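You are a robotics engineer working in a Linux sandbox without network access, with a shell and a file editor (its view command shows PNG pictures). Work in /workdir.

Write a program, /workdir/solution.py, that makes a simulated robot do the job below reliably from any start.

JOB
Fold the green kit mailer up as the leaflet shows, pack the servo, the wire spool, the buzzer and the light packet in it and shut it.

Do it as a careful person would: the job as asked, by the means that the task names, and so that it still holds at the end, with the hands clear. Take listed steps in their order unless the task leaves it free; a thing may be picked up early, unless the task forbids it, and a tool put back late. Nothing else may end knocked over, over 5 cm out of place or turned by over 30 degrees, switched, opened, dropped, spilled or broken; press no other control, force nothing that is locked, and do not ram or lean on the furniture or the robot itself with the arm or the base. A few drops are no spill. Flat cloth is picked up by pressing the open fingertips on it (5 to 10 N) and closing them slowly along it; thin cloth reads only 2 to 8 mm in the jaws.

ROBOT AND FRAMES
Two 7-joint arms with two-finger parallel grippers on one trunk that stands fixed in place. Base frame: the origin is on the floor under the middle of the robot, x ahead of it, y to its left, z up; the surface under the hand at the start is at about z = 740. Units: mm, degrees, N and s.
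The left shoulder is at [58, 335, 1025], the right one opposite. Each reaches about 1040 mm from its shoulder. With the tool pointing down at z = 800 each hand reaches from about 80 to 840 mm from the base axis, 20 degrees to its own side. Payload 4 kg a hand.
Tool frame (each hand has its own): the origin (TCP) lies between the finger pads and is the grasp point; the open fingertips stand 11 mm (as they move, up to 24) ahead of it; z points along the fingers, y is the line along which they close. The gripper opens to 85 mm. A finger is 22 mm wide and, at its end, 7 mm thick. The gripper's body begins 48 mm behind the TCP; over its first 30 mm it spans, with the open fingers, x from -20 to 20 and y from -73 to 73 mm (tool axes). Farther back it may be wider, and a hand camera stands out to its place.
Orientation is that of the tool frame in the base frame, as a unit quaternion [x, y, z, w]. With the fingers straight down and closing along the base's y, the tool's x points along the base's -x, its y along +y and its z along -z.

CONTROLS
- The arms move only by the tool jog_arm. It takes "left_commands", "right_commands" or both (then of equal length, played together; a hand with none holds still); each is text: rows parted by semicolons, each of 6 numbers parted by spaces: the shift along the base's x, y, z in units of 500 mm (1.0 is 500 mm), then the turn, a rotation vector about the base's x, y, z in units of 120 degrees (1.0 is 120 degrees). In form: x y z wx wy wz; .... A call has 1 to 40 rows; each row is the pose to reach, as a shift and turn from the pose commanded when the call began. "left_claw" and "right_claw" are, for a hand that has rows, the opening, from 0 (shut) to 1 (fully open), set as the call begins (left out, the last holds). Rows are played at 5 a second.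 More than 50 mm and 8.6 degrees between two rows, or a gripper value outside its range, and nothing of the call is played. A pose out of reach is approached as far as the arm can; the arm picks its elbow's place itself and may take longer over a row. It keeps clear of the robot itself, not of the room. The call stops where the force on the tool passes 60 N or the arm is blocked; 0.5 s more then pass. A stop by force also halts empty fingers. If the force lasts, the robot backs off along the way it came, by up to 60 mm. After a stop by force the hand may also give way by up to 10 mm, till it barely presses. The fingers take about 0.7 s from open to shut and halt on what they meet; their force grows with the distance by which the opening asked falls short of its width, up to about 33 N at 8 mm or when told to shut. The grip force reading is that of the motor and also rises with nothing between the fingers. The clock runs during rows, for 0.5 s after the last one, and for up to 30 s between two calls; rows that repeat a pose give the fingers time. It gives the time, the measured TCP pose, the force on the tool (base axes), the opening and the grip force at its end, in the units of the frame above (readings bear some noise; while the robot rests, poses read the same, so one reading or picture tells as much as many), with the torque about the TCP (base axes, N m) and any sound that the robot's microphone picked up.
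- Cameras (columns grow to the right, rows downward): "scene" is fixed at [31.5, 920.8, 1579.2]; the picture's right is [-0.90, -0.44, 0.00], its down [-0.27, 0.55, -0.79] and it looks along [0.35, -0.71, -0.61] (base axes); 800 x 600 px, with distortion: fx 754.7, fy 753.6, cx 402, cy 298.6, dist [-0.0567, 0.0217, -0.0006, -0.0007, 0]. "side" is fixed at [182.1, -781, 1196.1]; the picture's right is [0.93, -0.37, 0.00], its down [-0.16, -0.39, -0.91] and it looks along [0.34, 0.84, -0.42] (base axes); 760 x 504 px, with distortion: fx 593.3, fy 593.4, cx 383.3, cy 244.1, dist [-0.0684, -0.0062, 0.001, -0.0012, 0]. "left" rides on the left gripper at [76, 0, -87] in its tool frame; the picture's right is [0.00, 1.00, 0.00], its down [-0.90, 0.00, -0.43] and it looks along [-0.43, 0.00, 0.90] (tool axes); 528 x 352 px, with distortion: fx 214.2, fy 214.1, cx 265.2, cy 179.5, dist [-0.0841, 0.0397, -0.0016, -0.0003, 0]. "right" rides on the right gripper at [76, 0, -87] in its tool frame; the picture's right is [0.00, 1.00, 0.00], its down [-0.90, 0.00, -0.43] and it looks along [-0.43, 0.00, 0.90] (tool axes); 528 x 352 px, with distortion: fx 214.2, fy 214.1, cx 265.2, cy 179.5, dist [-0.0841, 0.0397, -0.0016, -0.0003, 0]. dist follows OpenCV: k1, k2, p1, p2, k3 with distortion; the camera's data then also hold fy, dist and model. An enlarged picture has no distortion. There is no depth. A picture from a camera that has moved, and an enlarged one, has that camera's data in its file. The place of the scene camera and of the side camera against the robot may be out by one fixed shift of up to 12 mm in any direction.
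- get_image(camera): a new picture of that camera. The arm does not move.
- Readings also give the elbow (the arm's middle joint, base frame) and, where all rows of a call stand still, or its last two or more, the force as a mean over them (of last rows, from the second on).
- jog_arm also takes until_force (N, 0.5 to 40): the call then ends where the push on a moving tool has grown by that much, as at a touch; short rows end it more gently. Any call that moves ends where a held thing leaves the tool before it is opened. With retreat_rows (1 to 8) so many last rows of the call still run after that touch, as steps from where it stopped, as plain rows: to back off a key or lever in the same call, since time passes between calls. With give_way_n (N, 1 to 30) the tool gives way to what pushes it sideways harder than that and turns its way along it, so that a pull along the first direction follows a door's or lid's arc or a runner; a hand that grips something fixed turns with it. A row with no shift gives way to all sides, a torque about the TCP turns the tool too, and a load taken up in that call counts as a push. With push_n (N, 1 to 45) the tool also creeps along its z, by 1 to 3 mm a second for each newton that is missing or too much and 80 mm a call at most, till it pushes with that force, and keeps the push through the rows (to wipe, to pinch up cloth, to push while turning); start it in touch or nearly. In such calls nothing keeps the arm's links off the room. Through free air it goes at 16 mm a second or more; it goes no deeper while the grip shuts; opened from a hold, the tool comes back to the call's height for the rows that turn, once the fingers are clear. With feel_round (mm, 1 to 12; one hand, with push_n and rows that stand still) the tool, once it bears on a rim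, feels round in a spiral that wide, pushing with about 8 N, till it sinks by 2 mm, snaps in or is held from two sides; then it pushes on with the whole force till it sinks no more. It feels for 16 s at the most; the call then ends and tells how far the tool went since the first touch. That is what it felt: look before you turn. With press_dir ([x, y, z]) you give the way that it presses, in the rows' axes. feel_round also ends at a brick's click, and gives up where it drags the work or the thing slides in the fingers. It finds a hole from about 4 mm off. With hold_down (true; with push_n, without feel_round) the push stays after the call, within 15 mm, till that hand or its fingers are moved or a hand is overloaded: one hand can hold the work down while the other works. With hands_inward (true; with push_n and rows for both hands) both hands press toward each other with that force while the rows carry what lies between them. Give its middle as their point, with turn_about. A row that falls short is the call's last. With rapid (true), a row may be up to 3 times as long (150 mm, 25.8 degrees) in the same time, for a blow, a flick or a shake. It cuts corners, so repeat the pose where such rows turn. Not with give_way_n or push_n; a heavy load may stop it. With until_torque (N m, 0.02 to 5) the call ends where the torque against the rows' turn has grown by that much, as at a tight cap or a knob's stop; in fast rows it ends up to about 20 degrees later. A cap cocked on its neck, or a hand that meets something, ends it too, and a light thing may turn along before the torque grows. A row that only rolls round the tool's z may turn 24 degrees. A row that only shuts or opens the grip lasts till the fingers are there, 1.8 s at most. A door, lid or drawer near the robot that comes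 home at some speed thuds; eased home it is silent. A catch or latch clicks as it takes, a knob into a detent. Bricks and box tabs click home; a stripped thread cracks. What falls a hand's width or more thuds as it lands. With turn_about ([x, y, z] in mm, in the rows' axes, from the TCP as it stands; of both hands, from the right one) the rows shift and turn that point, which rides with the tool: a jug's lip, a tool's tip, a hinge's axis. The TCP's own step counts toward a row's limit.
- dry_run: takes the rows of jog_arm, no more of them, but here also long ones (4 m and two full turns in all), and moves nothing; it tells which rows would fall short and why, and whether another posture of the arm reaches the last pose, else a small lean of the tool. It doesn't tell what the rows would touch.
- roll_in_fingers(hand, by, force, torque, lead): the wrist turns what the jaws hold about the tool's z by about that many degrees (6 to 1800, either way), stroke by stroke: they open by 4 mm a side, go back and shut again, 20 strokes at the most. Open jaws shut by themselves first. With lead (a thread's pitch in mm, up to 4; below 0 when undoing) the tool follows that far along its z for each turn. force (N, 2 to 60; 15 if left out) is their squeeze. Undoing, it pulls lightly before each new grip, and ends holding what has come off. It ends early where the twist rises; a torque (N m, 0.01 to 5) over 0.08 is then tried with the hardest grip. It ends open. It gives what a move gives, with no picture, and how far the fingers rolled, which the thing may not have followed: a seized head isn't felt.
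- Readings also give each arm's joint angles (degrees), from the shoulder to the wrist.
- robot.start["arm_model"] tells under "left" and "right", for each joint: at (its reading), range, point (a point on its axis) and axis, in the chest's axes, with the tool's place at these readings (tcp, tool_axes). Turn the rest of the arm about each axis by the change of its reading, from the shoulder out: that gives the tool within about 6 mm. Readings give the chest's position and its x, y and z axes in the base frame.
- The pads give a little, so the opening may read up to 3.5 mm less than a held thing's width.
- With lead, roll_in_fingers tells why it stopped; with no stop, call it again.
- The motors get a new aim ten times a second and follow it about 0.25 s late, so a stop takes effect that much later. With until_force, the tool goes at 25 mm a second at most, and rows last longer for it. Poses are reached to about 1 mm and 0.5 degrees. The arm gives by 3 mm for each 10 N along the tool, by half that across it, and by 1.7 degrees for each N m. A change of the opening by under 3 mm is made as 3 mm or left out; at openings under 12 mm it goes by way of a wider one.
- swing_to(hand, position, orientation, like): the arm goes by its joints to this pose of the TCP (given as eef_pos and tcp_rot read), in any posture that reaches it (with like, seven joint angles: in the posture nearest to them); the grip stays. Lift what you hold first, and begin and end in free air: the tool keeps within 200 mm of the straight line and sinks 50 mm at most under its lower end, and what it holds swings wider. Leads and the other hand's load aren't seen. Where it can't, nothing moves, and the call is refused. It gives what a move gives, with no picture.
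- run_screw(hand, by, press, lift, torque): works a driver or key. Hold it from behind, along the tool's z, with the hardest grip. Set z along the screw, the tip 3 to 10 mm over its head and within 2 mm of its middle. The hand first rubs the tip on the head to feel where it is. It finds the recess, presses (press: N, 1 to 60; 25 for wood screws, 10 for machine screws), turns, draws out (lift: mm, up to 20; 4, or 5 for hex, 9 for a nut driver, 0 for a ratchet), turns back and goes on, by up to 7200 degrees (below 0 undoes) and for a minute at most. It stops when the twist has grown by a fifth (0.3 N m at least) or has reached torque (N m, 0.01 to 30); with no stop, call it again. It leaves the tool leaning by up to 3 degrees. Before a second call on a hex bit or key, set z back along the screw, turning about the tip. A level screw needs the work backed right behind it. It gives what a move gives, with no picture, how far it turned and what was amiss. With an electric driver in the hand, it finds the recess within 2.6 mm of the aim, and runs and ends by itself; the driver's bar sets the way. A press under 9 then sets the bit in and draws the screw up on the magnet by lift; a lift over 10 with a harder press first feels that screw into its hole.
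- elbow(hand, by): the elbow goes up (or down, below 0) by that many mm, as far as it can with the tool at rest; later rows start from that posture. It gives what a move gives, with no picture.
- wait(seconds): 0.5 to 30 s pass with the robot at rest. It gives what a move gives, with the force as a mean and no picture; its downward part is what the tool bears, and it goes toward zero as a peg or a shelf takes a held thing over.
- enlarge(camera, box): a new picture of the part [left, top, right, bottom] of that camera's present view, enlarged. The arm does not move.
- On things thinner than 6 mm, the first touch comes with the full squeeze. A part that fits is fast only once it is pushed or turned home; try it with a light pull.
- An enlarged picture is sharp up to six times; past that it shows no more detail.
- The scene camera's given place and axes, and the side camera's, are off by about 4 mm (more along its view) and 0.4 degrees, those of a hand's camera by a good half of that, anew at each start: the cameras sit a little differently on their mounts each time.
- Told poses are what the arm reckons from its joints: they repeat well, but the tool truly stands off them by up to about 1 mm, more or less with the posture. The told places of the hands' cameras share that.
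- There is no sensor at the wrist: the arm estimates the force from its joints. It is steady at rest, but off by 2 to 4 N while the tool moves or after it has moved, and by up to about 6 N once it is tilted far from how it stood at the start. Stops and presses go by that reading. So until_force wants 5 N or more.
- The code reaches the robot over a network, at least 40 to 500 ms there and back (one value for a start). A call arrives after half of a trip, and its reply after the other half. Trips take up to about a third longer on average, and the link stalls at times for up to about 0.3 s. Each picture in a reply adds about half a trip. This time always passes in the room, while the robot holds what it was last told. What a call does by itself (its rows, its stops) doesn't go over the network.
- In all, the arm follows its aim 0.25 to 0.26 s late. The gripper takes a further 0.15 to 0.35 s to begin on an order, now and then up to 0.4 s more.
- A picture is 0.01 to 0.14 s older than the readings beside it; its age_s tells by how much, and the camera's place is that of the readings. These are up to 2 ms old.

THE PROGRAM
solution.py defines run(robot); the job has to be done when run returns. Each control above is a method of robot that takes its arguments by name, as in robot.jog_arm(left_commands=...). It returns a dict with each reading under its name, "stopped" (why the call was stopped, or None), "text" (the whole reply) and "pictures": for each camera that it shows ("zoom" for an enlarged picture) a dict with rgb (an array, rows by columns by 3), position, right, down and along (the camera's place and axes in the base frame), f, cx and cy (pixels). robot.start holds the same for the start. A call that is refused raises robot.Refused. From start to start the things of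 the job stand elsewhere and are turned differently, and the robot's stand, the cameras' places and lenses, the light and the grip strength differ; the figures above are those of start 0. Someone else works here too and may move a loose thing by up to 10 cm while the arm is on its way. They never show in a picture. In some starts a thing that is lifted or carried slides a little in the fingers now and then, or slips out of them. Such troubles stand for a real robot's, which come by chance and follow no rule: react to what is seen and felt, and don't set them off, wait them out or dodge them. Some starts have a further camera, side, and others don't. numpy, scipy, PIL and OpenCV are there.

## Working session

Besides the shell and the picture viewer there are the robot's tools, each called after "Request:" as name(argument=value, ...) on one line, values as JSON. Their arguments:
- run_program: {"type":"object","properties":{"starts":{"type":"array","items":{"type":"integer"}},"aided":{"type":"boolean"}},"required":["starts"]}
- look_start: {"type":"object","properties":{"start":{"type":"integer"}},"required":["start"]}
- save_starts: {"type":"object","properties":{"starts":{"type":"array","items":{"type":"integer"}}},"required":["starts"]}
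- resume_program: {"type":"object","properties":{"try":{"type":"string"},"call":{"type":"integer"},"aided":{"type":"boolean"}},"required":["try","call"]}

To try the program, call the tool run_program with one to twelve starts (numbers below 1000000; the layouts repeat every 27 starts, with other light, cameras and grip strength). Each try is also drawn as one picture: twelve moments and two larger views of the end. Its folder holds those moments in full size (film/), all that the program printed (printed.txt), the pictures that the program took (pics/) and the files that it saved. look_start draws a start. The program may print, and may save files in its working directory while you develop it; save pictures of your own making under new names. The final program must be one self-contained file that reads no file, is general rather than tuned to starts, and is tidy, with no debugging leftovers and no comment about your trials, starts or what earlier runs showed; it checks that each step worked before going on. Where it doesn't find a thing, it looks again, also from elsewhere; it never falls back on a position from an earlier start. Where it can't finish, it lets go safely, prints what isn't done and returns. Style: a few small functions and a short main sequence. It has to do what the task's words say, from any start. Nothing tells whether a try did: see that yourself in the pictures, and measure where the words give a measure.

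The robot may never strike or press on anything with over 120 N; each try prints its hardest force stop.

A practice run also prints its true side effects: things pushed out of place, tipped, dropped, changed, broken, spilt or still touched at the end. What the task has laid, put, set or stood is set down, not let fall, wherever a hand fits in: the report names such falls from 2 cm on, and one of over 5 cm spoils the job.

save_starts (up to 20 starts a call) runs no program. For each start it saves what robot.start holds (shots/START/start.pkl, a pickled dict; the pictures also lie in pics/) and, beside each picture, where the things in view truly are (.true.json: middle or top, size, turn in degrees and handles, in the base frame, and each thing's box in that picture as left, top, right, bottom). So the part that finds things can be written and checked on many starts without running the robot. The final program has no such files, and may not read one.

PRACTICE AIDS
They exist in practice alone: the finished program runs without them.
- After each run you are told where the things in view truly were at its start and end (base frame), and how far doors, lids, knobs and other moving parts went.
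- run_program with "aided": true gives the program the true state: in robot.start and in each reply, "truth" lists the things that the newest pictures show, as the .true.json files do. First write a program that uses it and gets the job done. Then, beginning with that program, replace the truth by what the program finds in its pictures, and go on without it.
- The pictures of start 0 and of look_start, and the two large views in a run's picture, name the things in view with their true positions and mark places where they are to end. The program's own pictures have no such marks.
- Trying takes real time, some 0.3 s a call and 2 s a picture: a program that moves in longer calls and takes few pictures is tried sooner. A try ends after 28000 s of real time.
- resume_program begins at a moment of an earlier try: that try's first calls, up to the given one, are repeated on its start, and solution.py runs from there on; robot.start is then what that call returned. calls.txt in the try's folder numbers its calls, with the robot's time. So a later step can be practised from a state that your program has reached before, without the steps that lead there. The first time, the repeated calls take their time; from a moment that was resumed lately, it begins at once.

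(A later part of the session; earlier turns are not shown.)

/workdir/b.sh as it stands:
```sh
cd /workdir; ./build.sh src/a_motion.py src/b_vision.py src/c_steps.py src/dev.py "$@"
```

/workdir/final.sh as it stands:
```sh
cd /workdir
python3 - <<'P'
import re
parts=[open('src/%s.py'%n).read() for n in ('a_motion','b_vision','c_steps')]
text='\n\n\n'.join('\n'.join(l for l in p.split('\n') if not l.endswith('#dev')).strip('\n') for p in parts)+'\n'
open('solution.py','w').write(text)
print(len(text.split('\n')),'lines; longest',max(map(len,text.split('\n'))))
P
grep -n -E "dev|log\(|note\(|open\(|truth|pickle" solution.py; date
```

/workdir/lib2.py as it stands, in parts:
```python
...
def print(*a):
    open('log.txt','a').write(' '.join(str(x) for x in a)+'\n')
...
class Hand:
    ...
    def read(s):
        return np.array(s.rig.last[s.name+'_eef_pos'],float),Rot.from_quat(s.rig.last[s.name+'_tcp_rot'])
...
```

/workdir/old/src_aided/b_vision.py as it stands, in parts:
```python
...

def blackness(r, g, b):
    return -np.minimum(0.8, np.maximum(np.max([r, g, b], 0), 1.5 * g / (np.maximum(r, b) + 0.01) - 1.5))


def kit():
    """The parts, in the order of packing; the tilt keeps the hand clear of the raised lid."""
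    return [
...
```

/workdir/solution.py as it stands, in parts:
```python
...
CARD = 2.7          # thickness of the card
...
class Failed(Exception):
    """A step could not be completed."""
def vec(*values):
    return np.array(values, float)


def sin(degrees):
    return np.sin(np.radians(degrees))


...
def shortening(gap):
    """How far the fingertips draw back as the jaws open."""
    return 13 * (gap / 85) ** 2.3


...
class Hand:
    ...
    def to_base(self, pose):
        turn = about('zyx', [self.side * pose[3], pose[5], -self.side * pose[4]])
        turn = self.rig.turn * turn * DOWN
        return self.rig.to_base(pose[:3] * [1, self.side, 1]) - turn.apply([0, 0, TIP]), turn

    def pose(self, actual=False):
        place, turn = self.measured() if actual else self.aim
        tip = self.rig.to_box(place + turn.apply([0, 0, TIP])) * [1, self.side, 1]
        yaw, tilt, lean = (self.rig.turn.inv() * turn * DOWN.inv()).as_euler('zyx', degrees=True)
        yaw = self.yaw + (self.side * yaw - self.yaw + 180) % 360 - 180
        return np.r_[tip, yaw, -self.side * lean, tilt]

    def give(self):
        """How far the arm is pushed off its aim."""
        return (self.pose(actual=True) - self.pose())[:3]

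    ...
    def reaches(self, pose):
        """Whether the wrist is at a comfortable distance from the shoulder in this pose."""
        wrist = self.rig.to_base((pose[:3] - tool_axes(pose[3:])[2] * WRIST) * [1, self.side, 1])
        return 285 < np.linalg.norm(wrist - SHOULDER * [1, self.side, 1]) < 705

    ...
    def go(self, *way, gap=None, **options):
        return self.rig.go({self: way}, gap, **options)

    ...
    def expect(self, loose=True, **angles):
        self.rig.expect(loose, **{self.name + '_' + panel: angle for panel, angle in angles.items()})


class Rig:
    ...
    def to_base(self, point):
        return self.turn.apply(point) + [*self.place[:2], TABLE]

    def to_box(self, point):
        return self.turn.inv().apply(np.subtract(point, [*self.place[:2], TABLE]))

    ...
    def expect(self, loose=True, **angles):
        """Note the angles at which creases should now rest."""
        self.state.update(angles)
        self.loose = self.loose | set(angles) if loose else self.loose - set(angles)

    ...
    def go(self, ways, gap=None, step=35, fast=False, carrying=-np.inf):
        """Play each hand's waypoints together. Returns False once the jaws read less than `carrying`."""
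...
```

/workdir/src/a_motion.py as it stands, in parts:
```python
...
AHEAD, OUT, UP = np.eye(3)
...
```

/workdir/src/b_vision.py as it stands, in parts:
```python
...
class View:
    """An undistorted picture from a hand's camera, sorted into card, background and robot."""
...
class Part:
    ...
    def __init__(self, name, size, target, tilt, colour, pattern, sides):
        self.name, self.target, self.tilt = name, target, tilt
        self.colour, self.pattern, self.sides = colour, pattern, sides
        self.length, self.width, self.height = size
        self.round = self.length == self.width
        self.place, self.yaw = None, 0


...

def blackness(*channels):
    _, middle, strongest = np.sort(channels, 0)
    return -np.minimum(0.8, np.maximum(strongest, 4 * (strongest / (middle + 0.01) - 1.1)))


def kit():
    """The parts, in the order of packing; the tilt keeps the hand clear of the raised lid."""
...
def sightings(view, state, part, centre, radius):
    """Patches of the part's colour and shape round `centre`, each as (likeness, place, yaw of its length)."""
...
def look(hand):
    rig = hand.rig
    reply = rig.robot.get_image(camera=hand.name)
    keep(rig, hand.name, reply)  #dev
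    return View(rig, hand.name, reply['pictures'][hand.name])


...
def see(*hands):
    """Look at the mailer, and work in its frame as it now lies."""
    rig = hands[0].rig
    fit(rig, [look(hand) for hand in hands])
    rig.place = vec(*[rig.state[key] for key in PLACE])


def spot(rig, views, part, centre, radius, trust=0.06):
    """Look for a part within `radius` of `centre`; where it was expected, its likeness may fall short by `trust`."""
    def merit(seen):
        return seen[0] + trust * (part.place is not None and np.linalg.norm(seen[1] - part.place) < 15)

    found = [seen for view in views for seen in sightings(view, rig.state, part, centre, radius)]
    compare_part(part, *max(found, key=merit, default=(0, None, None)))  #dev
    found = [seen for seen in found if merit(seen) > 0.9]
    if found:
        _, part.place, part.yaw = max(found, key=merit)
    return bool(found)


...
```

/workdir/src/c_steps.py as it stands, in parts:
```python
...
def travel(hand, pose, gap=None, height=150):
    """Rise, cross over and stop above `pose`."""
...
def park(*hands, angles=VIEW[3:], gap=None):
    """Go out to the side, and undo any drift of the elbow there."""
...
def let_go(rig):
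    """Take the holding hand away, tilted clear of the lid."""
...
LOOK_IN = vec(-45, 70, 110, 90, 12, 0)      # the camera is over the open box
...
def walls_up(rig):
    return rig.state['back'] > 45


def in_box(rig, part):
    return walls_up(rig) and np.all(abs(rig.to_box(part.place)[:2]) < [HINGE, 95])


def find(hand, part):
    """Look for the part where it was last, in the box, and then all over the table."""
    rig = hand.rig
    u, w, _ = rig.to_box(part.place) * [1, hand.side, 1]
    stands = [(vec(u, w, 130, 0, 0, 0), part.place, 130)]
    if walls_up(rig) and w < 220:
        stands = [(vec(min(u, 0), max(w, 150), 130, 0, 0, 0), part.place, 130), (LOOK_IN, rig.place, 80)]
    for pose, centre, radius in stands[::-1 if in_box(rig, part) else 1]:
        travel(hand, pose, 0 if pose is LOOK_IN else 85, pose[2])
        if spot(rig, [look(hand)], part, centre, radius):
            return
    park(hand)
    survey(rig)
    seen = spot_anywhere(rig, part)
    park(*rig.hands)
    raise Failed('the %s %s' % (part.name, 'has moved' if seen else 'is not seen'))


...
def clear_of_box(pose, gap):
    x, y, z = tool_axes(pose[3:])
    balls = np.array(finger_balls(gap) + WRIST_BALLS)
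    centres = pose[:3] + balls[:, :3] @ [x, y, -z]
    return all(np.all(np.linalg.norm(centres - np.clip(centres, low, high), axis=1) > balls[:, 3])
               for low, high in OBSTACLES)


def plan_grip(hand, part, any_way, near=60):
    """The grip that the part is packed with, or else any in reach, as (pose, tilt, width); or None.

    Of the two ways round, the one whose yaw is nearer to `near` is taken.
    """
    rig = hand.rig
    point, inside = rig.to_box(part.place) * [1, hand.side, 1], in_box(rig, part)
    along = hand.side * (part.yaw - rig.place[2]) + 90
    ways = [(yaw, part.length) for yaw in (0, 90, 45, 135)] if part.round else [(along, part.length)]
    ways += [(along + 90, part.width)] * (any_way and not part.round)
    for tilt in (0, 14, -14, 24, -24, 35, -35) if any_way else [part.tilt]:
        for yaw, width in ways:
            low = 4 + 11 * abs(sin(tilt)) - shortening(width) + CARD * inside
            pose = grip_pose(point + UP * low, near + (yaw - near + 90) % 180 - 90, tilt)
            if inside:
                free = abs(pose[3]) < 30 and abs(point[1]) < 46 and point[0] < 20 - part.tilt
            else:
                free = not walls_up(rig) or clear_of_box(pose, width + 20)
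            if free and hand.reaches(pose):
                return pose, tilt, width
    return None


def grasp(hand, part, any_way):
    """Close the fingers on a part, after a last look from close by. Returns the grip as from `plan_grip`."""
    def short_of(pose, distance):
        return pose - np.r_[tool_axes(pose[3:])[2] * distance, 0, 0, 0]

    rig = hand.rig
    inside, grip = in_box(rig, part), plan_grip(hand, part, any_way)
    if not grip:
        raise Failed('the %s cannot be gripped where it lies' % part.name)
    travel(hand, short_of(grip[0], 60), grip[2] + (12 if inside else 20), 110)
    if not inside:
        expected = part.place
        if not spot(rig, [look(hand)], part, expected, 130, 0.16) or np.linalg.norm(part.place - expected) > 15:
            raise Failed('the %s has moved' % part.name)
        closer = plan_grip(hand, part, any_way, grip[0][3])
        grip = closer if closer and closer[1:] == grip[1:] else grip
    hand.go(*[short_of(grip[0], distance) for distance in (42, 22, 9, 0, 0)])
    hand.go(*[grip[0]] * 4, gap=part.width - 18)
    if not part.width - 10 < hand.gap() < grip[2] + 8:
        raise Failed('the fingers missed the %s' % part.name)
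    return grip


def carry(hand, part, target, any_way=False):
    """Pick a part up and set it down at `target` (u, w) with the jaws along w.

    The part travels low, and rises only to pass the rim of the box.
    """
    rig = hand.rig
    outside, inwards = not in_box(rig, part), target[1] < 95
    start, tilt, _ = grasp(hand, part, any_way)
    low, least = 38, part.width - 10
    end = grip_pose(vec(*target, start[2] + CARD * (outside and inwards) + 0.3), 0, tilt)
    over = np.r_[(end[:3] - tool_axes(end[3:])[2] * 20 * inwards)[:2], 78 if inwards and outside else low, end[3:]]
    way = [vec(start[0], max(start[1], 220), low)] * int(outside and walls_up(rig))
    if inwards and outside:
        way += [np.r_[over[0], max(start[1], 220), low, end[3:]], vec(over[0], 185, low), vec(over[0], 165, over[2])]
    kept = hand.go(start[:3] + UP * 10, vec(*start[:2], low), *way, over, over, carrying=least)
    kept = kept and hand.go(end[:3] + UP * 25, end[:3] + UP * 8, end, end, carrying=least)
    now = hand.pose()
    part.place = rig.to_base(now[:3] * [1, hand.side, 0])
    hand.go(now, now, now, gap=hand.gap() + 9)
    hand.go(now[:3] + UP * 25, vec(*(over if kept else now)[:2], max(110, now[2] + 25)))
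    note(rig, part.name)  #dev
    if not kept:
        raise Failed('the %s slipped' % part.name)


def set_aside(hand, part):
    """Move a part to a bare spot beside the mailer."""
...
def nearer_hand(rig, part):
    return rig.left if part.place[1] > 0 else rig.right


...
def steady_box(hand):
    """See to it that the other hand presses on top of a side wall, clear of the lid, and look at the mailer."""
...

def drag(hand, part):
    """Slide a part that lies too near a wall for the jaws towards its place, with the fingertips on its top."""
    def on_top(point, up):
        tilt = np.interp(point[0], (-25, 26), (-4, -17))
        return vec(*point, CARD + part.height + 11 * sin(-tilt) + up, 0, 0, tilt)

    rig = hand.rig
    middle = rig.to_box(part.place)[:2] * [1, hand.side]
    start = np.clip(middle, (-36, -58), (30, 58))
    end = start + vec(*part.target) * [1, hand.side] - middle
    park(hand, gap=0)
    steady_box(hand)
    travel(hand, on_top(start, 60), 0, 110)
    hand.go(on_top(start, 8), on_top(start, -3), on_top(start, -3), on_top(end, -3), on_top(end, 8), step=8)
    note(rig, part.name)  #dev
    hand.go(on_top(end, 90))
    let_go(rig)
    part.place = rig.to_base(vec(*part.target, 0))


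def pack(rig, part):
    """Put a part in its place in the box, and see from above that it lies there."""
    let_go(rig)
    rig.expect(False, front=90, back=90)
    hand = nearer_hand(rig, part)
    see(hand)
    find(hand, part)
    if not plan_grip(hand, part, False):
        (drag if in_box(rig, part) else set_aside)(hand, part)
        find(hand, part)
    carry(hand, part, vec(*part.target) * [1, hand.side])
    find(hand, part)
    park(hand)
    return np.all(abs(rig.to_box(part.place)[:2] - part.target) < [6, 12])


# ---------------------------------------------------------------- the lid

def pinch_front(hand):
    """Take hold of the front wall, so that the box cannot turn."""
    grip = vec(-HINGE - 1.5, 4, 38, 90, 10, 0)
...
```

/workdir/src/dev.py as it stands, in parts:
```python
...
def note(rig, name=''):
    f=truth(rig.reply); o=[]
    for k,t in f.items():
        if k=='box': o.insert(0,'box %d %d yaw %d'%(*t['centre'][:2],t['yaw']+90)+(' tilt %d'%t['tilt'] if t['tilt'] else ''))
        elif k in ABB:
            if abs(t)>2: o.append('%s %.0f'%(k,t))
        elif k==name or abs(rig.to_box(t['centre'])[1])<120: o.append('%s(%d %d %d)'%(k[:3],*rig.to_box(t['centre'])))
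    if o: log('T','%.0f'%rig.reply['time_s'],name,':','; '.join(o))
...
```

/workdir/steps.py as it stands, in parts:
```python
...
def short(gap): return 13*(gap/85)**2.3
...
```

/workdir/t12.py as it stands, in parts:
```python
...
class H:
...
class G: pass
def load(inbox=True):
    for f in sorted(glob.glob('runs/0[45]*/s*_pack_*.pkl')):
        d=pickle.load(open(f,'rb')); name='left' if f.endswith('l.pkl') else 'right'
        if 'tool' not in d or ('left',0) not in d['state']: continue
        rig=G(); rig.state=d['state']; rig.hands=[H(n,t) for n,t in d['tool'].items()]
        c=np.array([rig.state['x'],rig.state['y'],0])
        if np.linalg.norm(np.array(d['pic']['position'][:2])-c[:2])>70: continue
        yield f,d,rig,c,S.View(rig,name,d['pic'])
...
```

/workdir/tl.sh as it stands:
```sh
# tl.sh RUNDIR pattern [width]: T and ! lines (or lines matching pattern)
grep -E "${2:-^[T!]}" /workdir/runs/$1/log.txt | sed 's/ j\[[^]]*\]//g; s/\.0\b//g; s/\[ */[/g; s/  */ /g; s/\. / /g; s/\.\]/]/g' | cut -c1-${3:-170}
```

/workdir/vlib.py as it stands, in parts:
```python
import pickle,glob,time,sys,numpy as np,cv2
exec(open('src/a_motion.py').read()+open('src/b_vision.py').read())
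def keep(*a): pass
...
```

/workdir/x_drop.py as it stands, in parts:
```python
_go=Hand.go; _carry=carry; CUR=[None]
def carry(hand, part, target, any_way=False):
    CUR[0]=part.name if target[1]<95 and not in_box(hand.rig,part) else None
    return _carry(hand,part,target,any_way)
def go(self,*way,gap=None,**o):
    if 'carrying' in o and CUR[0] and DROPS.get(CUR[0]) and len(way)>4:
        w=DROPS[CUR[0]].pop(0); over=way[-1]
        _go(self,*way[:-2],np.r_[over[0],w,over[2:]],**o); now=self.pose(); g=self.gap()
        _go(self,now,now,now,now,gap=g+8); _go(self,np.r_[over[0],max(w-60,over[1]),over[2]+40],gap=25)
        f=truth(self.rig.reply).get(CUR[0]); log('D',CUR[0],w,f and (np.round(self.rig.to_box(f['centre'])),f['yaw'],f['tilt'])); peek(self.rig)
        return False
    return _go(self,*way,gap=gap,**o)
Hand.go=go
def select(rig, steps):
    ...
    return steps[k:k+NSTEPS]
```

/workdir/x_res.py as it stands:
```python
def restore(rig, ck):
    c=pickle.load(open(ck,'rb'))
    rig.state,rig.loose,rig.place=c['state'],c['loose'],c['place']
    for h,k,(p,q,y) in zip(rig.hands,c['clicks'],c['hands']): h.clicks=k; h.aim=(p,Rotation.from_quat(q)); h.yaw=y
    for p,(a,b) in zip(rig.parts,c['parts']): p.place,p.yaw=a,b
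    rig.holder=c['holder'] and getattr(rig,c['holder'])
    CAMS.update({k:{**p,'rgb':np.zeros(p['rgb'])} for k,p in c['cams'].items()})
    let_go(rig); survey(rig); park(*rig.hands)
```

```bash
cd /workdir && cp -r src old/src_pre_drag && python3 - <<'P'
p='src/b_vision.py'; s=open(p).read()
def rep(a,b):
    global s
    assert s.count(a)==1,a
    s=s.replace(a,b)
rep('''def blackness(*channels):
    _, middle, strongest = np.sort(channels, 0)
    return -np.minimum(0.8, np.maximum(strongest, 4 * (strongest / (middle + 0.01) - 1.1)))
''','''def blackness(r, g, b):
    """High where it is dark, unless that is a colour or the green card in shadow."""
    _, middle, strongest = np.sort([r, g, b], 0)
    coloured, green = strongest / (middle + 0.01) - 1.1, g / (np.sqrt(r * b) + 0.01) - 1.05
    return -np.minimum(0.8, np.max([strongest, 4 * coloured, 3 * green], 0))
''')
rep('''def spot(rig, views, part, centre, radius, trust=0.06):
    """Look for a part within `radius` of `centre`; where it was expected, its likeness may fall short by `trust`."""
    def merit(seen):
        return seen[0] + trust * (''','''def spot(rig, views, part, centre, radius, least=0.9):
    """Look for a part within `radius` of `centre`; where it was expected, its likeness may be a little under `least`."""
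    def merit(seen):
        return seen[0] + 0.06 * (''')
rep("if merit(seen) > 0.9]","if merit(seen) > least]")
rep('''    """Look for a part within `radius` of `centre`; where it was expected, its likeness may be a little under `least`."""''',
    '''    """Look for a part within `radius` of `centre`; where it was expected, its likeness may fall a little short."""''')
open(p,'w').write(s)

p='src/c_steps.py'; s=open(p).read()
rep('''    for pose, centre, radius in stands[::-1 if in_box(rig, part) else 1]:
        travel(hand, pose, 0 if pose is LOOK_IN else 85, pose[2])
        if spot(rig, [look(hand)], part, centre, radius):
            return
''','''    for pose, centre, radius in stands[::-1 if in_box(rig, part) else 1]:
        gap, least = (0, 0.76) if pose is LOOK_IN else (85, 0.9)
        travel(hand, pose, gap, pose[2])
        if spot(rig, [look(hand)], part, centre, radius, least):
            return
''')
rep('''    point, inside = rig.to_box(part.place) * [1, hand.side, 1], in_box(rig, part)
    along = hand.side * (part.yaw - rig.place[2]) + 90
''','''    point, along = rig.to_box(part.place) * [1, hand.side, 1], hand.side * (part.yaw - rig.place[2]) + 90
''')
rep(''' - shortening(width) + CARD * inside
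''',''' - shortening(width)
''')
rep('''            if inside:
                free = abs(pose[3]) < 30 and abs(point[1]) < 46 and point[0] < 20 - part.tilt
            else:
                free = not walls_up(rig) or clear_of_box(pose, width + 20)
            if free and hand.reaches(pose):
''','''            if hand.reaches(pose) and (not walls_up(rig) or clear_of_box(pose, width + 20)):
''')
rep('''    rig = hand.rig
    inside, grip = in_box(rig, part), plan_grip(hand, part, any_way)
''','''    expected, grip = part.place, plan_grip(hand, part, any_way)
''')
rep('''    travel(hand, short_of(grip[0], 60), grip[2] + (12 if inside else 20), 110)
    if not inside:
        expected = part.place
        if not spot(rig, [look(hand)], part, expected, 130, 0.16) or np.linalg.norm(part.place - expected) > 15:
            raise Failed('the %s has moved' % part.name)
        closer = plan_grip(hand, part, any_way, grip[0][3])
        grip = closer if closer and closer[1:] == grip[1:] else grip
''','''    travel(hand, short_of(grip[0], 60), grip[2] + 20, 110)
    if not spot(hand.rig, [look(hand)], part, expected, 130, trust=0.16) or np.linalg.norm(part.place - expected) > 15:
        raise Failed('the %s has moved' % part.name)
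    closer = plan_grip(hand, part, any_way, grip[0][3])
    grip = closer if closer and closer[1:] == grip[1:] else grip
''')
rep('''    rig = hand.rig
    outside, inwards = not in_box(rig, part), target[1] < 95
''','''    rig, inwards = hand.rig, target[1] < 95
''')
rep("start[2] + CARD * (outside and inwards) + 0.3","start[2] + CARD * inwards + 0.3")
rep("78 if inwards and outside else low","78 if inwards else low")
rep("* int(outside and walls_up(rig))","* int(walls_up(rig))")
rep("    if inwards and outside:\n","    if inwards:\n")
a=s.index('def drag('); b=s.index('# ---------------------------------------------------------------- the lid')
s=s[:a]+'''def drag(hand, part):
    """Slide a part that lies astray in the box towards its place, with the fingertips on its top."""
    def on_top(point, up):
        tilt = np.interp(point[0], (-25, 26), (-4, -17))
        return vec(*point, CARD + part.height + 11 * sin(-tilt) + up, 0, 0, tilt)

    rig = hand.rig
    middle = rig.to_box(part.place)[:2] * [1, hand.side]
    start = np.clip(middle, (-36, -58), (30, 58))
    end = start + vec(*part.target) * [1, hand.side] - middle
    park(hand, gap=0)
    steady_box(hand)
    travel(hand, on_top(start, 60), 0, 110)
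    for up in range(38, -5, -7):
        hand.go(*[on_top(start, up)] * 3)
        if hand.give()[2] > 2:
            break
    level = up + hand.give()[2] - 4
    hand.go(on_top(start, level), on_top(end, level), on_top(end, level + 12), step=8)
    note(rig, part.name)  #dev
    hand.go(on_top(end, 90))
    let_go(rig)
    part.place = rig.to_base(vec(*part.target, 0))


def pack(rig, part):
    """Put a part in its place in the box, and see from above that it lies there."""
    let_go(rig)
    rig.expect(False, front=90, back=90)
    hand = nearer_hand(rig, part)
    see(hand)
    find(hand, part)
    if not in_box(rig, part):
        if not plan_grip(hand, part, False):
            set_aside(hand, part)
            find(hand, part)
        carry(hand, part, vec(*part.target) * [1, hand.side])
        find(hand, part)
    for _ in range(3):
        if in_box(rig, part) and np.any(abs(rig.to_box(part.place)[:2] - part.target) > [6, 12]):
            drag(hand, part)
            find(hand, part)
    park(hand)
    return in_box(rig, part)


'''+s[b:]
open(p,'w').write(s)

p='src/b_vision.py'; s=open(p).read()
rep('''def spot(rig, views, part, centre, radius, least=0.9):
    """Look for a part within `radius` of `centre`; where it was expected, its likeness may fall a little short."""
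    def merit(seen):
        return seen[0] + 0.06 * (''','''def spot(rig, views, part, centre, radius, least=0.9, trust=0.06):
    """Look for a part within `radius` of `centre`; where it was expected, its likeness may fall short by `trust`."""
    def merit(seen):
        return seen[0] + trust * (''')
open(p,'w').write(s)
P
./final.sh
cat > t15.py <<'P'
import pickle,numpy as np,glob
import solution as S
from t12 import H,G
def b0(*c):
    _, m, s = np.sort(c, 0); return -np.minimum(0.8, np.maximum(s, 4 * (s / (m + 0.01) - 1.1)))
p=S.kit()[2]; F=[b0,S.blackness]
for run in sorted(glob.glob('runs/0[45]*')):
    fs=sorted(glob.glob(run+'/s*_find_all_*.pkl'))
    if len(fs)<10: continue
    nxt=sorted(glob.glob(run+'/s*.pkl')); st=pickle.load(open(nxt[10],'rb'))['state']
    if ('left',0) not in st: continue
    ds=[(f,pickle.load(open(f,'rb'))) for f in fs[:4]]; t=[d['truth']['buzzer'] for f,d in ds if 'buzzer' in d['truth']]
    if not t: continue
    o=[]
    for fn in F:
        p.colour=fn; P=[0];N=[0]
        for f,d in ds:
            rig=G(); rig.state=st; rig.hands=[H(n,x) for n,x in d['tool'].items()]
            v=S.View(rig,'left' if f.endswith('l.pkl') else 'right',d['pic'])
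            for l,pl,y in S.sightings(v,st,p,S.vec(500,0),(290,590)): (P if np.linalg.norm(pl[:2]-t[0]['centre'][:2])<15 else N).append(l)
        o+=['%.2f/%.2f'%(max(P),max(N))]
    print(run[5:],*o,end=' | ')
P
python3 t15.py
```

```text
1338 lines; longest 120
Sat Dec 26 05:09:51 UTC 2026
048_start1 0.99/0.57 0.99/0.57 | 048_start11 0.97/0.87 0.97/0.87 | 048_start13 0.99/0.89 0.99/0.89 | 048_start7 0.99/0.87 0.99/0.87 | 049_start13 0.99/0.89 0.99/0.89 | 049_start30 0.99/0.88 0.99/0.88 | 049_start33 0.98/0.86 0.98/0.86 | 049_start36 0.97/0.85 0.97/0.85 | 049_start37 0.98/0.86 0.98/0.86 | 049_start42 0.97/0.87 0.97/0.87 | 049_start43 0.99/0.87 0.99/0.87 | 049_start52 0.99/0.84 0.99/0.84 | 050_start29 0.97/0.86 0.97/0.86 | 050_start31 0.99/0.86 0.99/0.86 | 050_start32 0.97/0.86 0.97/0.86 | 050_start33 0.98/0.86 0.98/0.86 | 050_start35 0.96/0.86 0.96/0.86 | 050_start36 0.97/0.86 0.97/0.86 | 050_start38 0.95/0.87 0.95/0.87 | 050_start39 0.98/0.87 0.98/0.87 | 050_start41 0.99/0.85 0.99/0.85 | 050_start42 0.97/0.87 0.97/0.87 | 050_start44 0.99/0.86 0.99/0.86 | 050_start45 0.97/0.85 0.97/0.85 | 053_start5003 0.98/0.86 0.98/0.86 | 
```

```bash
cd /workdir && echo "CK,NSTEPS,DROPS='c256.ck',4,{'servo':[58],'wire spool':[66],'buzzer':[72],'light packet':[52]}" > x_set.py; ./b.sh x_res.py x_set.py x_drop.py; python3 -c "import solution"
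```

```text
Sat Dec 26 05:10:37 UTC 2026
```

Request:
resume_program(try="053_start5003", call=256, aided=true)

```text
start 5003: the program ran to its end; ended at 967 s after 232 calls; force stops 0; side effects: kit servo was dropped, not set down; kit spool was dropped, not set down; kit lights was dropped, not set down; servo was let fall 6 cm into its place; wire spool was let fall 5 cm into its place; light packet was let fall 7 cm into its place; picture: runs/059_start5003/film.png
truly, at the start (base frame, mm): green kit mailer middle [405.0, -1.0, 741.0], turned -67.0 degrees; servo middle [439.0, 254.0, 749.0], turned -139.0 degrees; green kit mailer inside top [409.0, 1.0, 743.0], turned -67.0 degrees; wire spool middle [591.0, 285.0, 750.0], turned -120.0 degrees; buzzer middle [670.0, -338.0, 748.0], turned -159.0 degrees; light packet middle [618.0, -181.0, 749.0], turned -6.0 degrees; green kit mailer right inner wall middle [483.0, -184.0, 741.0], turned to 0.0 degrees (shut 90.0, open 0.0); green kit mailer left lid wing middle [523.0, 169.0, 741.0], turned to 0.0 degrees (shut 90.0, open 0.0); green kit mailer right wall top middle [470.0, -152.0, 741.0], turned to 0.0 degrees (shut 90.0, open 0.0); green kit mailer right outer wall middle [456.0, -120.0, 741.0], turned to -0.0 degrees (shut 90.0, open 0.0); green kit mailer right back ear middle [532.0, -77.0, 741.0], turned to 0.0 degrees (shut 90.0, open 0.0); green kit mailer left back ear middle [438.0, 144.0, 741.0], turned to 0.0 degrees (shut 90.0, open 0.0); green kit mailer lid middle [566.0, 68.0, 741.0], turned to -0.0 degrees (shut 90.0, open 0.0); green kit mailer right front ear middle [372.0, -145.0, 741.0], turned to -0.0 degrees (shut 90.0, open 0.0); green kit mailer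 right lid wing middle [609.0, -34.0, 741.0], turned to 0.0 degrees (shut 90.0, open 0.0); green kit mailer back wall middle [486.0, 34.0, 741.0], turned to -0.0 degrees (shut 90.0, open 0.0)
truly, at the end (base frame, mm): green kit mailer middle [459.0, -5.0, 741.0], turned -90.0 degrees; servo middle [470.0, 53.0, 752.0], turned 88.0 degrees; green kit mailer inside top [463.0, -5.0, 743.0], turned -90.0 degrees; wire spool middle [485.0, 14.0, 764.0], turned -131.0 degrees; buzzer middle [440.0, 9.0, 751.0], turned 155.0 degrees; light packet middle [433.0, -35.0, 762.0], turned 91.0 degrees; green kit mailer left lid wing middle [515.0, 106.0, 860.0], turned to -0.0 degrees (shut 90.0, open 0.0); green kit mailer right lid wing middle [516.0, -115.0, 860.0], turned to -0.0 degrees (shut 90.0, open 0.0); green kit mailer left wall top middle [458.0, 91.0, 804.0], turned to 93.8 degrees (shut 90.0, open 0.0); green kit mailer right wall top middle [459.0, -100.0, 805.0], turned to 83.2 degrees (shut 90.0, open 0.0); green kit mailer left outer wall middle [458.0, 94.0, 773.0], turned to 89.6 degrees (shut 90.0, open 0.0); green kit mailer right outer wall middle [459.0, -103.0, 773.0], turned to 89.6 degrees (shut 90.0, open 0.0); green kit mailer left inner wall middle [458.0, 87.0, 773.0], turned to 85.5 degrees (shut 90.0, open 0.0); green kit mailer right front ear middle [427.0, -100.0, 772.0], turned to 89.5 degrees (shut 90.0, open 0.0); green kit mailer right inner wall middle [459.0, -96.0, 774.0], turned to 96.1 degrees (shut 90.0, open 0.0); green kit mailer left back ear middle [490.0, 91.0, 772.0], turned to 89.5 degrees (shut 90.0, open 0.0)
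truly, parts that move: green kit mailer right inner wall turns from 90 (shut) to 0 (open) degrees: 0 at the start, 0 to 96.1 on the way, 96.1 at the end; green kit mailer left lid wing turns from 90 (shut) to 0 (open) degrees: 0 at the start, 0 to 0 on the way, -0 at the end; green kit mailer right wall top turns from 90 (shut) to 0 (open) degrees: 0 at the start, 0 to 83.3 on the way, 83.2 at the end; green kit mailer right outer wall turns from 90 (shut) to 0 (open) degrees: -0 at the start, -0 to 90.4 on the way, 89.6 at the end; green kit mailer right back ear turns from 90 (shut) to 0 (open) degrees: 0 at the start, 0 to 90 on the way, 89.5 at the end; green kit mailer left back ear turns from 90 (shut) to 0 (open) degrees: 0 at the start, 0 to 90.1 on the way, 89.5 at the end; green kit mailer lid turns from 90 (shut) to 0 (open) degrees: -0 at the start, -0 to 0.2 on the way, 0.2 at the end; green kit mailer right front ear turns from 90 (shut) to 0 (open) degrees: -0 at the start, -0 to 89.5 on the way, 89.5 at the end
Trouble: the servo slipped
Trouble: the wire spool slipped
Trouble: the buzzer slipped
Trouble: the light packet slipped
The mailer is folded, packed and shut.
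```

```bash
cd /workdir; ./tl.sh $(ls runs | tail -1) '^[DSP!T]| drag ' 230 | sed -E 's/; [A-Z]+ -?[0-9]+//g' | cut -c1-130 | awk '!/^\. [0-9]+ drag/ || 1' | head -120
```

```text
S 584 call 10 pack the servo
P 587 s006 ser 0.97 (500 355 87) err[0 0] -2
P 590 s007 ser 0.95 (500 355 90) err[0 0] 1
D servo 58 (array([13., 57., 12]), 87, 0)
T 603 servo : box 456 1 yaw 0; ser(12 57 12)
! 603 TROUBLE pack the servo slipped
P 617 s010 ser 0.93 (468 58 90) err[-0.2 -0.3] 3
 631 drag r 12.6 -58.8 69.2 -0 1 -13 F[-1 5 12] e[0.4 -0.8 6.9] g0
 634 drag r 26.7 30.5 78.1 -0 0 -17 F[-1 2 -2] e[-0.3 -0.5 0.2] g0
T 634 servo : box 456 0 yaw 0; ser(12 57 11)
 635 drag r 26.9 30.4 115.4 -0 0 -17 F[0 2 -3] e[-0.1 -0.6 0.4] g0
P 643 s014 ser 0.93 (468 57 90) err[-0 0.4] 2
 657 drag r 13 -58.5 67.9 -0 1 -13 F[-1 6 10] e[0.8 -0.6 5.7] g0
 660 drag r 27 31 76.4 -0 0 -17 F[-1 2 -2] e[0 0 -0.2] g0
T 660 servo : box 456 -1 yaw 0; ser(12 57 12)
 661 drag r 26.7 30.7 115.1 -0 0 -17 F[-1 0 -2] e[-0.3 -0.3 0.2] g0
P 668 s018 ser 0.93 (468 56 90) err[0.1 0.2] 2
 682 drag r 13.2 -58.8 68.6 -0 1 -13 F[-2 4 10] e[1 -0.8 6.3] g0
 686 drag r 26.9 30.7 77.7 -0 0 -17 F[-1 1 -2] e[-0.1 -0.3 0.5] g0
T 686 servo : box 456 -1 yaw 0; ser(11 58 12)
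 686 drag r 27 30.4 115.7 -0 0 -17 F[-1 -1 -2] e[0 -0.6 0.7] g0
P 694 s022 ser 0.93 (468 56 90) err[0.4 -0.2] 2
S 698 call 74 pack the wire spool
P 701 s024 wir 0.98 (590 395 0) err[0 0]
P 704 s025 wir 0.97 (589 395 0) err[-1 0]
D wire spool 66 (array([22., 58., 32]), -117, 0)
T 719 wire spool : box 456 -2 yaw 0; ser(11 57 12); wir(21 58 32)
! 719 TROUBLE pack the wire spool slipped
P 733 s028 wir 0.95 (484 62 0) err[6.2 5.4]
 748 drag l 28.6 57.3 64.3 0 0 -17 F[3 0 0] e[0.1 -0.7 0.3] g0
 749 drag l 28.9 57.9 57.1 0 0 -17 F[2 0 1] e[0.4 -0.1 0.1] g0
 750 drag l 28.4 57.9 50.3 0 0 -17 F[1 0 0] e[-0.1 -0.1 0.3] g0
 751 drag l 29.3 57.8 45 0 0 -17 F[2 0 2] e[0.8 -0.2 2.1] g0
 753 drag l 26.2 23.3 53.2 0 0 -17 F[3 0 -1] e[0.2 0 0.2] g0
T 753 wire spool : box 456 -1 yaw 0; ser(11 57 12); wir(18 22 26)
 754 drag l 25.7 23.2 116.9 0 0 -17 F[1 0 -1] e[-0.3 -0.1 0.9] g0
P 762 s032 wir 0.95 (477 21 0) err[2.4 -1.1]
S 766 call 113 pack the buzzer
P 769 s034 buz 0.99 (671 -339 0) err[1 -1]
P 771 s035 buz 0.99 (669 -339 0) err[-1 -1]
D buzzer 72 (array([-24., -69., 24]), 180, 93)
T 785 buzzer : box 456 -1 yaw 0; ser(11 57 12); wir(18 23 26); buz(-23 -68 24)
! 785 TROUBLE pack the buzzer slipped
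P 800 s038 buz 0.79 (434 -78 0) err[0.6 -6.9]
 815 drag r -24.2 57.8 59.1 -0 0 -5 F[-1 1 0] e[-0.8 -0.2 0.5] g0
 816 drag r -23.9 57.6 52 -0 0 -5 F[0 1 0] e[-0.5 -0.4 0.4] g0
 817 drag r -24 57.2 45.4 -0 0 -5 F[-1 1 0] e[-0.6 -0.8 0.8] g0
 818 drag r -23.1 55.3 43 -0 0 -5 F[-1 1 9] e[0.4 -2.7 5.4] g0
 822 drag r -24 -49.4 51.3 0 1 -4 F[-1 13 0] e[1 5.5 0.4] g0
T 822 buzzer : box 457 -1 yaw 0; ser(12 58 13); wir(19 23 26); buz(-23 -43 12)
 823 drag r -25.8 -55.3 111.5 -0 0 -4 F[0 0 -2] e[-0.8 -0.5 1 ] g0
P 830 s042 buz 0.99 (434 -48 0) err[-0 -1.7]
 844 drag r -23.8 44.6 59.4 0 -0 -5 F[0 1 -1] e[-0.6 -0.2 0.8] g0
 845 drag r -23.5 44.1 51.9 0 -0 -5 F[0 2 -2] e[-0.3 -0.7 0.3] g0
 846 drag r -23.6 44 45 0 -0 -5 F[-1 1 -2] e[-0.4 -0.8 0.4] g0
 847 drag r -23 44.1 37.9 0 -0 -5 F[-1 2 -2] e[0.2 -0.7 0.3] g0
 848 drag r -23.4 44.5 31.2 0 -0 -5 F[-1 1 -2] e[-0.2 -0.3 0.6] g0
 849 drag r -23.7 44.4 24 0 -0 -5 F[0 2 -2] e[-0.5 -0.4 0.4] g0
 850 drag r -23.4 44.1 20.7 0 -0 -5 F[-2 4 5] e[-0.2 -0.7 4.1] g0
 854 drag r -25.6 -35.3 27.2 0 -0 -4 F[0 3 -7] e[-0.6 1.7 -1.4] g0
T 854 buzzer : box 458 -3 yaw 0; ser(11 58 12); wir(19 22 26); buz(-22 -27 11)
 855 drag r -24.9 -38 111.6 0 0 -4 F[-1 0 -1] e[0.1 -1 1.1] g0
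P 862 s046 buz 0.99 (435 -32 0) err[0.4 -0.5]
 875 drag r -22.7 27.1 59.6 -0 0 -5 F[0 2 -2] e[-0.6 -0.8 1 ] g0
 876 drag r -23 27 52.2 -0 0 -5 F[-1 2 -1] e[-0.9 -0.8 0.6] g0
 877 drag r -22.6 27.3 45.4 -0 0 -5 F[-2 2 -1] e[-0.5 -0.5 0.8] g0
 878 drag r -22.9 26.9 38.5 -0 0 -5 F[-2 2 -1] e[-0.8 -1 0.9] g0
 880 drag r -22.6 27.5 31.3 -0 0 -5 F[-2 2 -1] e[-0.5 -0.4 0.7] g0
 881 drag r -22.6 27.3 24.3 -0 0 -5 F[-1 2 -1] e[-0.5 -0.6 0.7] g0
 882 drag r -23 27.1 20.7 -0 0 -5 F[-3 3 6] e[-0.8 -0.7 4.1] g0
 885 drag r -25.5 -36 26 0 -0 -4 F[0 3 -7] e[-0.5 1 -2.6] g0
T 885 buzzer : box 458 -4 yaw 0; ser(12 57 12); wir(20 21 26); buz(-20 -8 11)
 886 drag r -25.8 -37.7 112 -0 0 -4 F[0 0 -2] e[-0.8 -0.7 1.5] g0
P 893 s050 buz 0.96 (438 -13 0) err[0.8 0.1]
S 897 call 192 pack the light packet
P 901 s052 lig 0.98 (559 -358 90) err[0 -3] 0
P 904 s053 lig 0.96 (559 -359 90) err[0 -4] 0
D light packet 52 (array([-29., -52., 22]), 92, 18)
T 918 light packet : box 458 -4 yaw 0; ser(11 59 12); wir(19 23 25); buz(-21 -7 11); lig(-28 -51 22)
! 918 TROUBLE pack the light packet slipped
P 931 s056 lig 0.92 (432 -56 270) err[2.3 1 ] -2
 946 drag r -26.6 50.7 59.7 -0 -0 -4 F[-1 0 -2] e[-0.4 -0.2 0.2] g0
 947 drag r -26.9 50.6 52.6 -0 -0 -4 F[-1 1 -2] e[-0.7 -0.3 0.1] g0
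 948 drag r -26.4 50.7 46.4 -0 -0 -4 F[-1 1 -1] e[-0.2 -0.2 0.9] g0
 949 drag r -26.2 50.4 38.8 -0 -0 -4 F[-1 1 0] e[0 -0.5 0.3] g0
 950 drag r -26.6 49.4 33.5 -0 -0 -4 F[-3 1 4] e[-0.3 -1.4 2 ] g0
 951 drag r -26.2 49.2 33 -0 0 -4 F[-4 3 16] e[0.1 -1.7 8.5] g0
 953 drag r -25.1 26.6 40.9 -0 -0 -4 F[-1 1 -2] e[-0.1 -0.4 -0.1] g0
T 953 light packet : box 459 -5 yaw 0; ser(11 58 12); wir(26 19 24); buz(-18 14 11); lig(-26 -29 22)
 954 drag r -25.4 26.6 111.8 -0 -0 -4 F[-1 2 -2] e[-0.4 -0.4 0.3] g0
P 961 s060 lig 0.95 (435 -32 270) err[1.9 3.4] -1
```

```bash
cd /workdir && grep -h -E "CHECK FAILED|TROUBLE" runs/04[6-9]*/log.txt runs/050*/log.txt runs/053*/log.txt | cut -c1-110 | sed 's/^! [0-9]* //' | sort | uniq -c; ls runs/051_start129 | head -20; for r in runs/051* runs/052*; do grep -H Trouble $r/printed.txt; done | cut -c6-; grep -h -E "^T [0-9]+ light packet :" runs/04[89]*/log.txt runs/050*/log.txt | sed -E 's/; [A-Z]+ -?[0-9]+//g; s/.*yaw -?[0-9]+//' | grep ser
```

```text
      2 CHECK FAILED pack
      1 CHECK FAILED raise_front
      6 CHECK FAILED roll_side
      3 CHECK FAILED square
      2 TROUBLE make_room the fingers missed the buzzer
      1 TROUBLE make_room the light packet cannot be gripped where it lies
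      1 TROUBLE make_room the light packet slipped
      1 TROUBLE make_room the servo slipped
      3 TROUBLE pack the buzzer cannot be gripped where it lies
      3 TROUBLE pack the buzzer slipped
      2 TROUBLE pack the fingers missed the buzzer
      2 TROUBLE pack the fingers missed the servo
      1 TROUBLE pack the fingers missed the wire spool
      1 TROUBLE pack the servo has moved
      3 TROUBLE pack the servo slipped
      5 TROUBLE raise_front a panel could not be lifted off the table
      2 TROUBLE roll_side the hand was stopped: stopped in row 1 (right hand): the force on the tool passed its 
      1 TROUBLE roll_side the hand was stopped: stopped in row 3 (right hand): the force on the tool passed its 
calls.txt
film
film.png
pics
printed.txt
solution.py
051_start112/printed.txt:Trouble: the wire spool has moved
051_start127/printed.txt:Trouble: the fingers missed the buzzer
051_start129/printed.txt:Trouble: the buzzer slipped
051_start130/printed.txt:Trouble: the fingers missed the light packet
051_start134/printed.txt:Trouble: the servo slipped
052_start11004/printed.txt:Trouble: the fingers missed the wire spool
052_start3029/printed.txt:Trouble: the light packet slipped
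052_start3029/printed.txt:Trouble: the fingers missed the buzzer
052_start5003/printed.txt:Trouble: the servo has moved
052_start8003/printed.txt:Trouble: the buzzer slipped
; ser(26 -39 12); wir(24 23 13); buz(-25 40 11); lig(-25 -26 12)
; ser(25 -37 12); wir(23 25 13); buz(-26 41 11); lig(-25 -28 12)
; ser(26 -38 12); wir(25 24 13); buz(-24 41 11); lig(-22 -27 12)
; ser(24 -37 12); wir(23 26 13); buz(-24 41 11); lig(-24 -26 12)
; ser(26 -36 12); wir(25 25 13); buz(-24 41 11); lig(-26 -26 12)
; ser(28 -40 12); wir(24 21 13); buz(-24 39 11); lig(-23 -28 12)
; ser(25 -40 12); wir(24 23 13); buz(-25 41 11); lig(-24 -27 12)
; ser(28 -37 12); wir(25 25 13); buz(-27 41 11); lig(-26 -27 12)
; ser(25 -37 12); wir(25 24 13); buz(-27 40 11); lig(-25 -27 12)
; ser(30 -40 12); wir(26 22 13); buz(-25 40 11); lig(-24 -26 12)
; ser(26 -38 12); wir(23 23 13); buz(-27 41 11); lig(-25 -26 12)
; ser(26 -36 12); wir(24 26 13); buz(-26 41 11); lig(-26 -27 12)
; ser(25 -37 12); wir(24 25 13); buz(-24 41 11); lig(-26 -27 12)
; ser(24 -36 11); wir(23 27 12); buz(-23 41 10); lig(-26 -26 11)
; ser(27 -38 12); wir(24 24 13); buz(-25 41 11); lig(-25 -26 12)
; ser(27 -36 12); wir(23 26 13); buz(-26 40 11); lig(-26 -27 12)
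; ser(24 -37 12); wir(24 25 13); buz(-26 41 11); lig(-25 -27 12)
; ser(24 -36 12); wir(25 25 13); buz(-25 41 11); lig(-24 -27 12)
; ser(24 -38 11); wir(23 25 12); buz(-25 41 10); lig(-26 -27 11)
```

```bash
cd /workdir && for r in runs/04[6-9]* runs/050* runs/053*; do if grep -q -E "CHECK FAILED pack|pack the .* slipped" $r/log.txt; then echo == $r; grep -B4 -A3 -E "CHECK FAILED pack|pack the .* slipped" $r/log.txt | grep -E "^[TP!]| carry " | sed 's/ j\[[^]]*\]//g; s/\.0\b//g; s/\[ */[/g; s/  */ /g' | sed -E 's/; [A-Z]+ -?[0-9]+//g' | cut -c1-140; fi; done | head -70
```

```text
== runs/049_start33
T 766 buzzer : box 453 -1 yaw -2; ser(26 -31 12); wir(24 30 13); buz(-24 39 11)
P 772 s059 buz 0.88 (408 -69 0) err[-22.6 -103.9]
! 777 CHECK FAILED pack
P 782 s061 buz 0.87 (410 -67 0) err[-21.4 -101.8]
== runs/049_start36
! 738 carry r -25.5 61.8 79.1 -0 0 -4 F[-2 0 1] e[0. 0. 0.] g24 stopped in row 19 (right hand): the held thing left the tool; the commanded 
. 740 carry r -25.6 61.9 79.1 -0 0 -4 F[-2 1 0] e[-0.1 0.1 0. ] g33
. 741 carry r -25.7 62.1 109.9 -0 0 -4 F[-2 1 -2] e[-0.1 0.3 -0.1] g33
T 741 buzzer : box 453 -3 yaw 0; ser(29 -34 12); wir(26 28 13); buz(-27 -122 8)
! 741 TROUBLE pack the buzzer slipped
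T 794 buzzer : box 452 -1 yaw -1; ser(27 -33 12); wir(26 29 13); buz(-25 38 11)
P 799 s068 buz 0.85 (411 36 0) err[-16.6 1.4]
! 804 CHECK FAILED pack
P 808 s070 buz 0.85 (411 40 0) err[-16.8 4.8]
== runs/049_start37
! 639 carry l 68.4 366.5 36.2 17 -6 -16 F[-1 -1 1] e[0. 0. 0.] g25 stopped in row 5 (left hand): the held thing left the tool; the commanded
. 641 carry l 68.1 367 35.8 17 -6 -16 F[-1 -1 1] e[-0.2 0.5 -0.4] g33
. 642 carry l 67.8 366.7 109.9 17 -6 -16 F[-1 -1 -2] e[-0.5 0.2 -0.1] g33
T 642 servo : box 456 -1 yaw 0; ser(90 370 9)
! 642 TROUBLE pack the servo slipped
== runs/050_start32
! 659 carry l 21.8 167.1 73.8 -0 -0 -17 F[-1 1 0] e[0. 0. 0.] g25 stopped in row 26 (left hand): the held thing left the tool; the commanded
. 661 carry l 21.6 167.1 73.5 -0 -0 -17 F[-1 1 0] e[-0.2 -0. -0.3] g34
. 663 carry l 21.5 167.2 110.2 -0 -0 -17 F[0 1 0] e[-0.3 0.1 0.2] g34
T 663 servo : box 454 0 yaw 0; ser(8 219 8)
! 663 TROUBLE pack the servo slipped
== runs/050_start35
! 615 carry l 20.8 167.1 74.9 0 -0 -17 F[0 0 -2] e[0. 0. 0.] g24 stopped in row 11 (left hand): the held thing left the tool; the commanded 
. 616 carry l 20.9 167.2 74.6 0 -0 -17 F[0 1 -2] e[0.2 0.1 -0.3] g34
. 617 carry l 20.4 167 110.4 0 -0 -17 F[0 0 -1] e[-0.4 -0.1 0.4] g34
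T 617 servo : box 455 4 yaw 0; ser(36 224 8)
! 617 TROUBLE pack the servo slipped
== runs/050_start36
! 667 carry r -26.9 104.4 78.2 0 -0 -4 F[-2 1 1] e[0. 0. 0.] g24 stopped in row 16 (right hand): the held thing left the tool; the commanded
. 669 carry r -26.8 104.5 78.2 0 -0 -4 F[-1 1 2] e[0. 0.2 0. ] g33
. 670 carry r -26.8 104.6 110.4 0 -0 -4 F[-1 2 -2] e[0. 0.3 0.4] g33
T 670 buzzer : box 454 -2 yaw 1; ser(25 -32 11); wir(26 29 12); buz(-16 -157 7)
! 670 TROUBLE pack the buzzer slipped
! 709 carry r -26.1 217.9 37.9 -0 -0 -4 F[-3 1 2] e[0. 0. 0.] g24 stopped in row 12 (right hand): the held thing left the tool; the commande
. 710 carry r -26.1 217.6 38.1 -0 -0 -4 F[-1 2 0] e[0. -0.3 0.2] g33
. 711 carry r -26.4 218.2 109.6 -0 -0 -4 F[-1 0 1] e[-0.3 0.2 -0.4] g33
T 711 buzzer : box 454 -2 yaw 1; ser(26 -33 12); wir(27 29 13); buz(-26 -314 8)
! 711 TROUBLE pack the buzzer slipped
```

```bash
cd /workdir && python3 - <<'P'
p='src/c_steps.py'; s=open(p).read()
def rep(a,b):
    global s
    assert s.count(a)==1,a
    s=s.replace(a,b)
a=s.index('def drag('); b=s.index('# ---------------------------------------------------------------- the lid')
s=s[:a]+'''def feel_down(hand, pose, heights):
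    """Come down to `pose` by these heights above it, and stop at a touch."""
    for up in heights:
        if hand.give()[2] < 3:
            hand.go(*[np.r_[pose[:3] + UP * up, pose[3:]]] * 2)


def drag(hand, part):
    """Slide a part to its place in the box with the fingertips on its top."""
    def on_top(point, z):
        tilt = np.interp(point[0], (-25, 26), (-4, -17))
        return vec(*point, z + 11 * sin(-tilt), 0, 0, tilt)

    rig = hand.rig
    middle = rig.to_box(part.place)[:2] * [1, hand.side]
    start = np.clip(middle, (-36, -58), (30, 58))
    steady_box(hand)
    travel(hand, on_top(start, 80), 0, 110)
    feel_down(hand, on_top(start, CARD + part.height), range(37, -6, -6))
    level = hand.pose(actual=True)[2] - on_top(start, 0)[2] - 4
    end = start + part.target * [1, hand.side] - middle
    hand.go(on_top(start, level), on_top(end, level), on_top(end, level + 12), on_top(end, 110), step=8)
    note(rig, part.name)  #dev
    let_go(rig)
    find(hand, part)
    park(hand)


def tidy(rig, part):
    """Bring a part that fell into the box to the nearer place of its row, clear of where the lid's flaps go in."""
    if rig.to_box(part.place)[1] * part.target[1] < 0:
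        for other in rig.parts:
            other.target = other.target * [1, -1]
    for _ in range(3):
        if np.any(abs(rig.to_box(part.place)[:2] - part.target) > [6, 12]):
            drag(nearer_hand(rig, part), part)


def pack(rig, part):
    """Put a part into the box, and see from above that it lies there."""
    let_go(rig)
    rig.expect(False, front=90, back=90)
    hand = nearer_hand(rig, part)
    see(hand)
    find(hand, part)
    if not in_box(rig, part):
        if not plan_grip(hand, part, False):
            set_aside(hand, part)
            find(hand, part)
        carry(hand, part, part.target * [1, hand.side])
        find(hand, part)
    park(hand)
    if in_box(rig, part):
        tidy(rig, part)
    return in_box(rig, part)


'''+s[b:]
# feel_down before carry
a=s.index('def feel_down('); b=s.index('def drag('); f=s[a:b]; s=s[:a]+s[b:]
rep('def carry(',f+'def carry(')
rep('''    kept = kept and hand.go(end[:3] + UP * 25, end[:3] + UP * 8, end, end, carrying=least)
''','''    kept = kept and hand.go(*[end[:3] + UP * 25] * 2, carrying=least)
    if kept:
        feel_down(hand, end, (16, 8, 0))
''')
open(p,'w').write(s)
p='src/b_vision.py'; s=open(p).read()
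rep("self.name, self.target, self.tilt = name, target, tilt","self.name, self.target, self.tilt = name, vec(*target), tilt")
open(p,'w').write(s)
P
./final.sh; python3 fake3.py 24 2>&1 | tail -5; sed -n '/^def carry/,/^def set_aside/p' src/c_steps.py
```

```text
1351 lines; longest 120
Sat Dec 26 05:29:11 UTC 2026
Trouble: the tuck flap has landed on the front wall
Trouble: the tuck flap has landed on the front wall
Trouble: the tuck flap has landed on the front wall
Not done: shut the lid
895.8000000000005 435
def carry(hand, part, target, any_way=False):
    """Pick a part up and set it down at `target` (u, w) with the jaws along w.

    The part travels low, and rises only to pass the rim of the box.
    """
    rig, inwards = hand.rig, target[1] < 95
    start, tilt, _ = grasp(hand, part, any_way)
    low, least = 38, part.width - 10
    end = grip_pose(vec(*target, start[2] + CARD * inwards + 0.3), 0, tilt)
    over = np.r_[(end[:3] - tool_axes(end[3:])[2] * 20 * inwards)[:2], 78 if inwards else low, end[3:]]
    way = [vec(start[0], max(start[1], 220), low)] * int(walls_up(rig))
    if inwards:
        way += [np.r_[over[0], max(start[1], 220), low, end[3:]], vec(over[0], 185, low), vec(over[0], 165, over[2])]
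    kept = hand.go(start[:3] + UP * 10, vec(*start[:2], low), *way, over, over, carrying=least)
    kept = kept and hand.go(*[end[:3] + UP * 25] * 2, carrying=least)
    if kept:
        feel_down(hand, end, (16, 8, 0))
    now = hand.pose()
    part.place = rig.to_base(now[:3] * [1, hand.side, 0])
    hand.go(now, now, now, gap=hand.gap() + 9)
    hand.go(now[:3] + UP * 25, vec(*(over if kept else now)[:2], max(110, now[2] + 25)))
    note(rig, part.name)  #dev
    if not kept:
        raise Failed('the %s slipped' % part.name)


def set_aside(hand, part):
```

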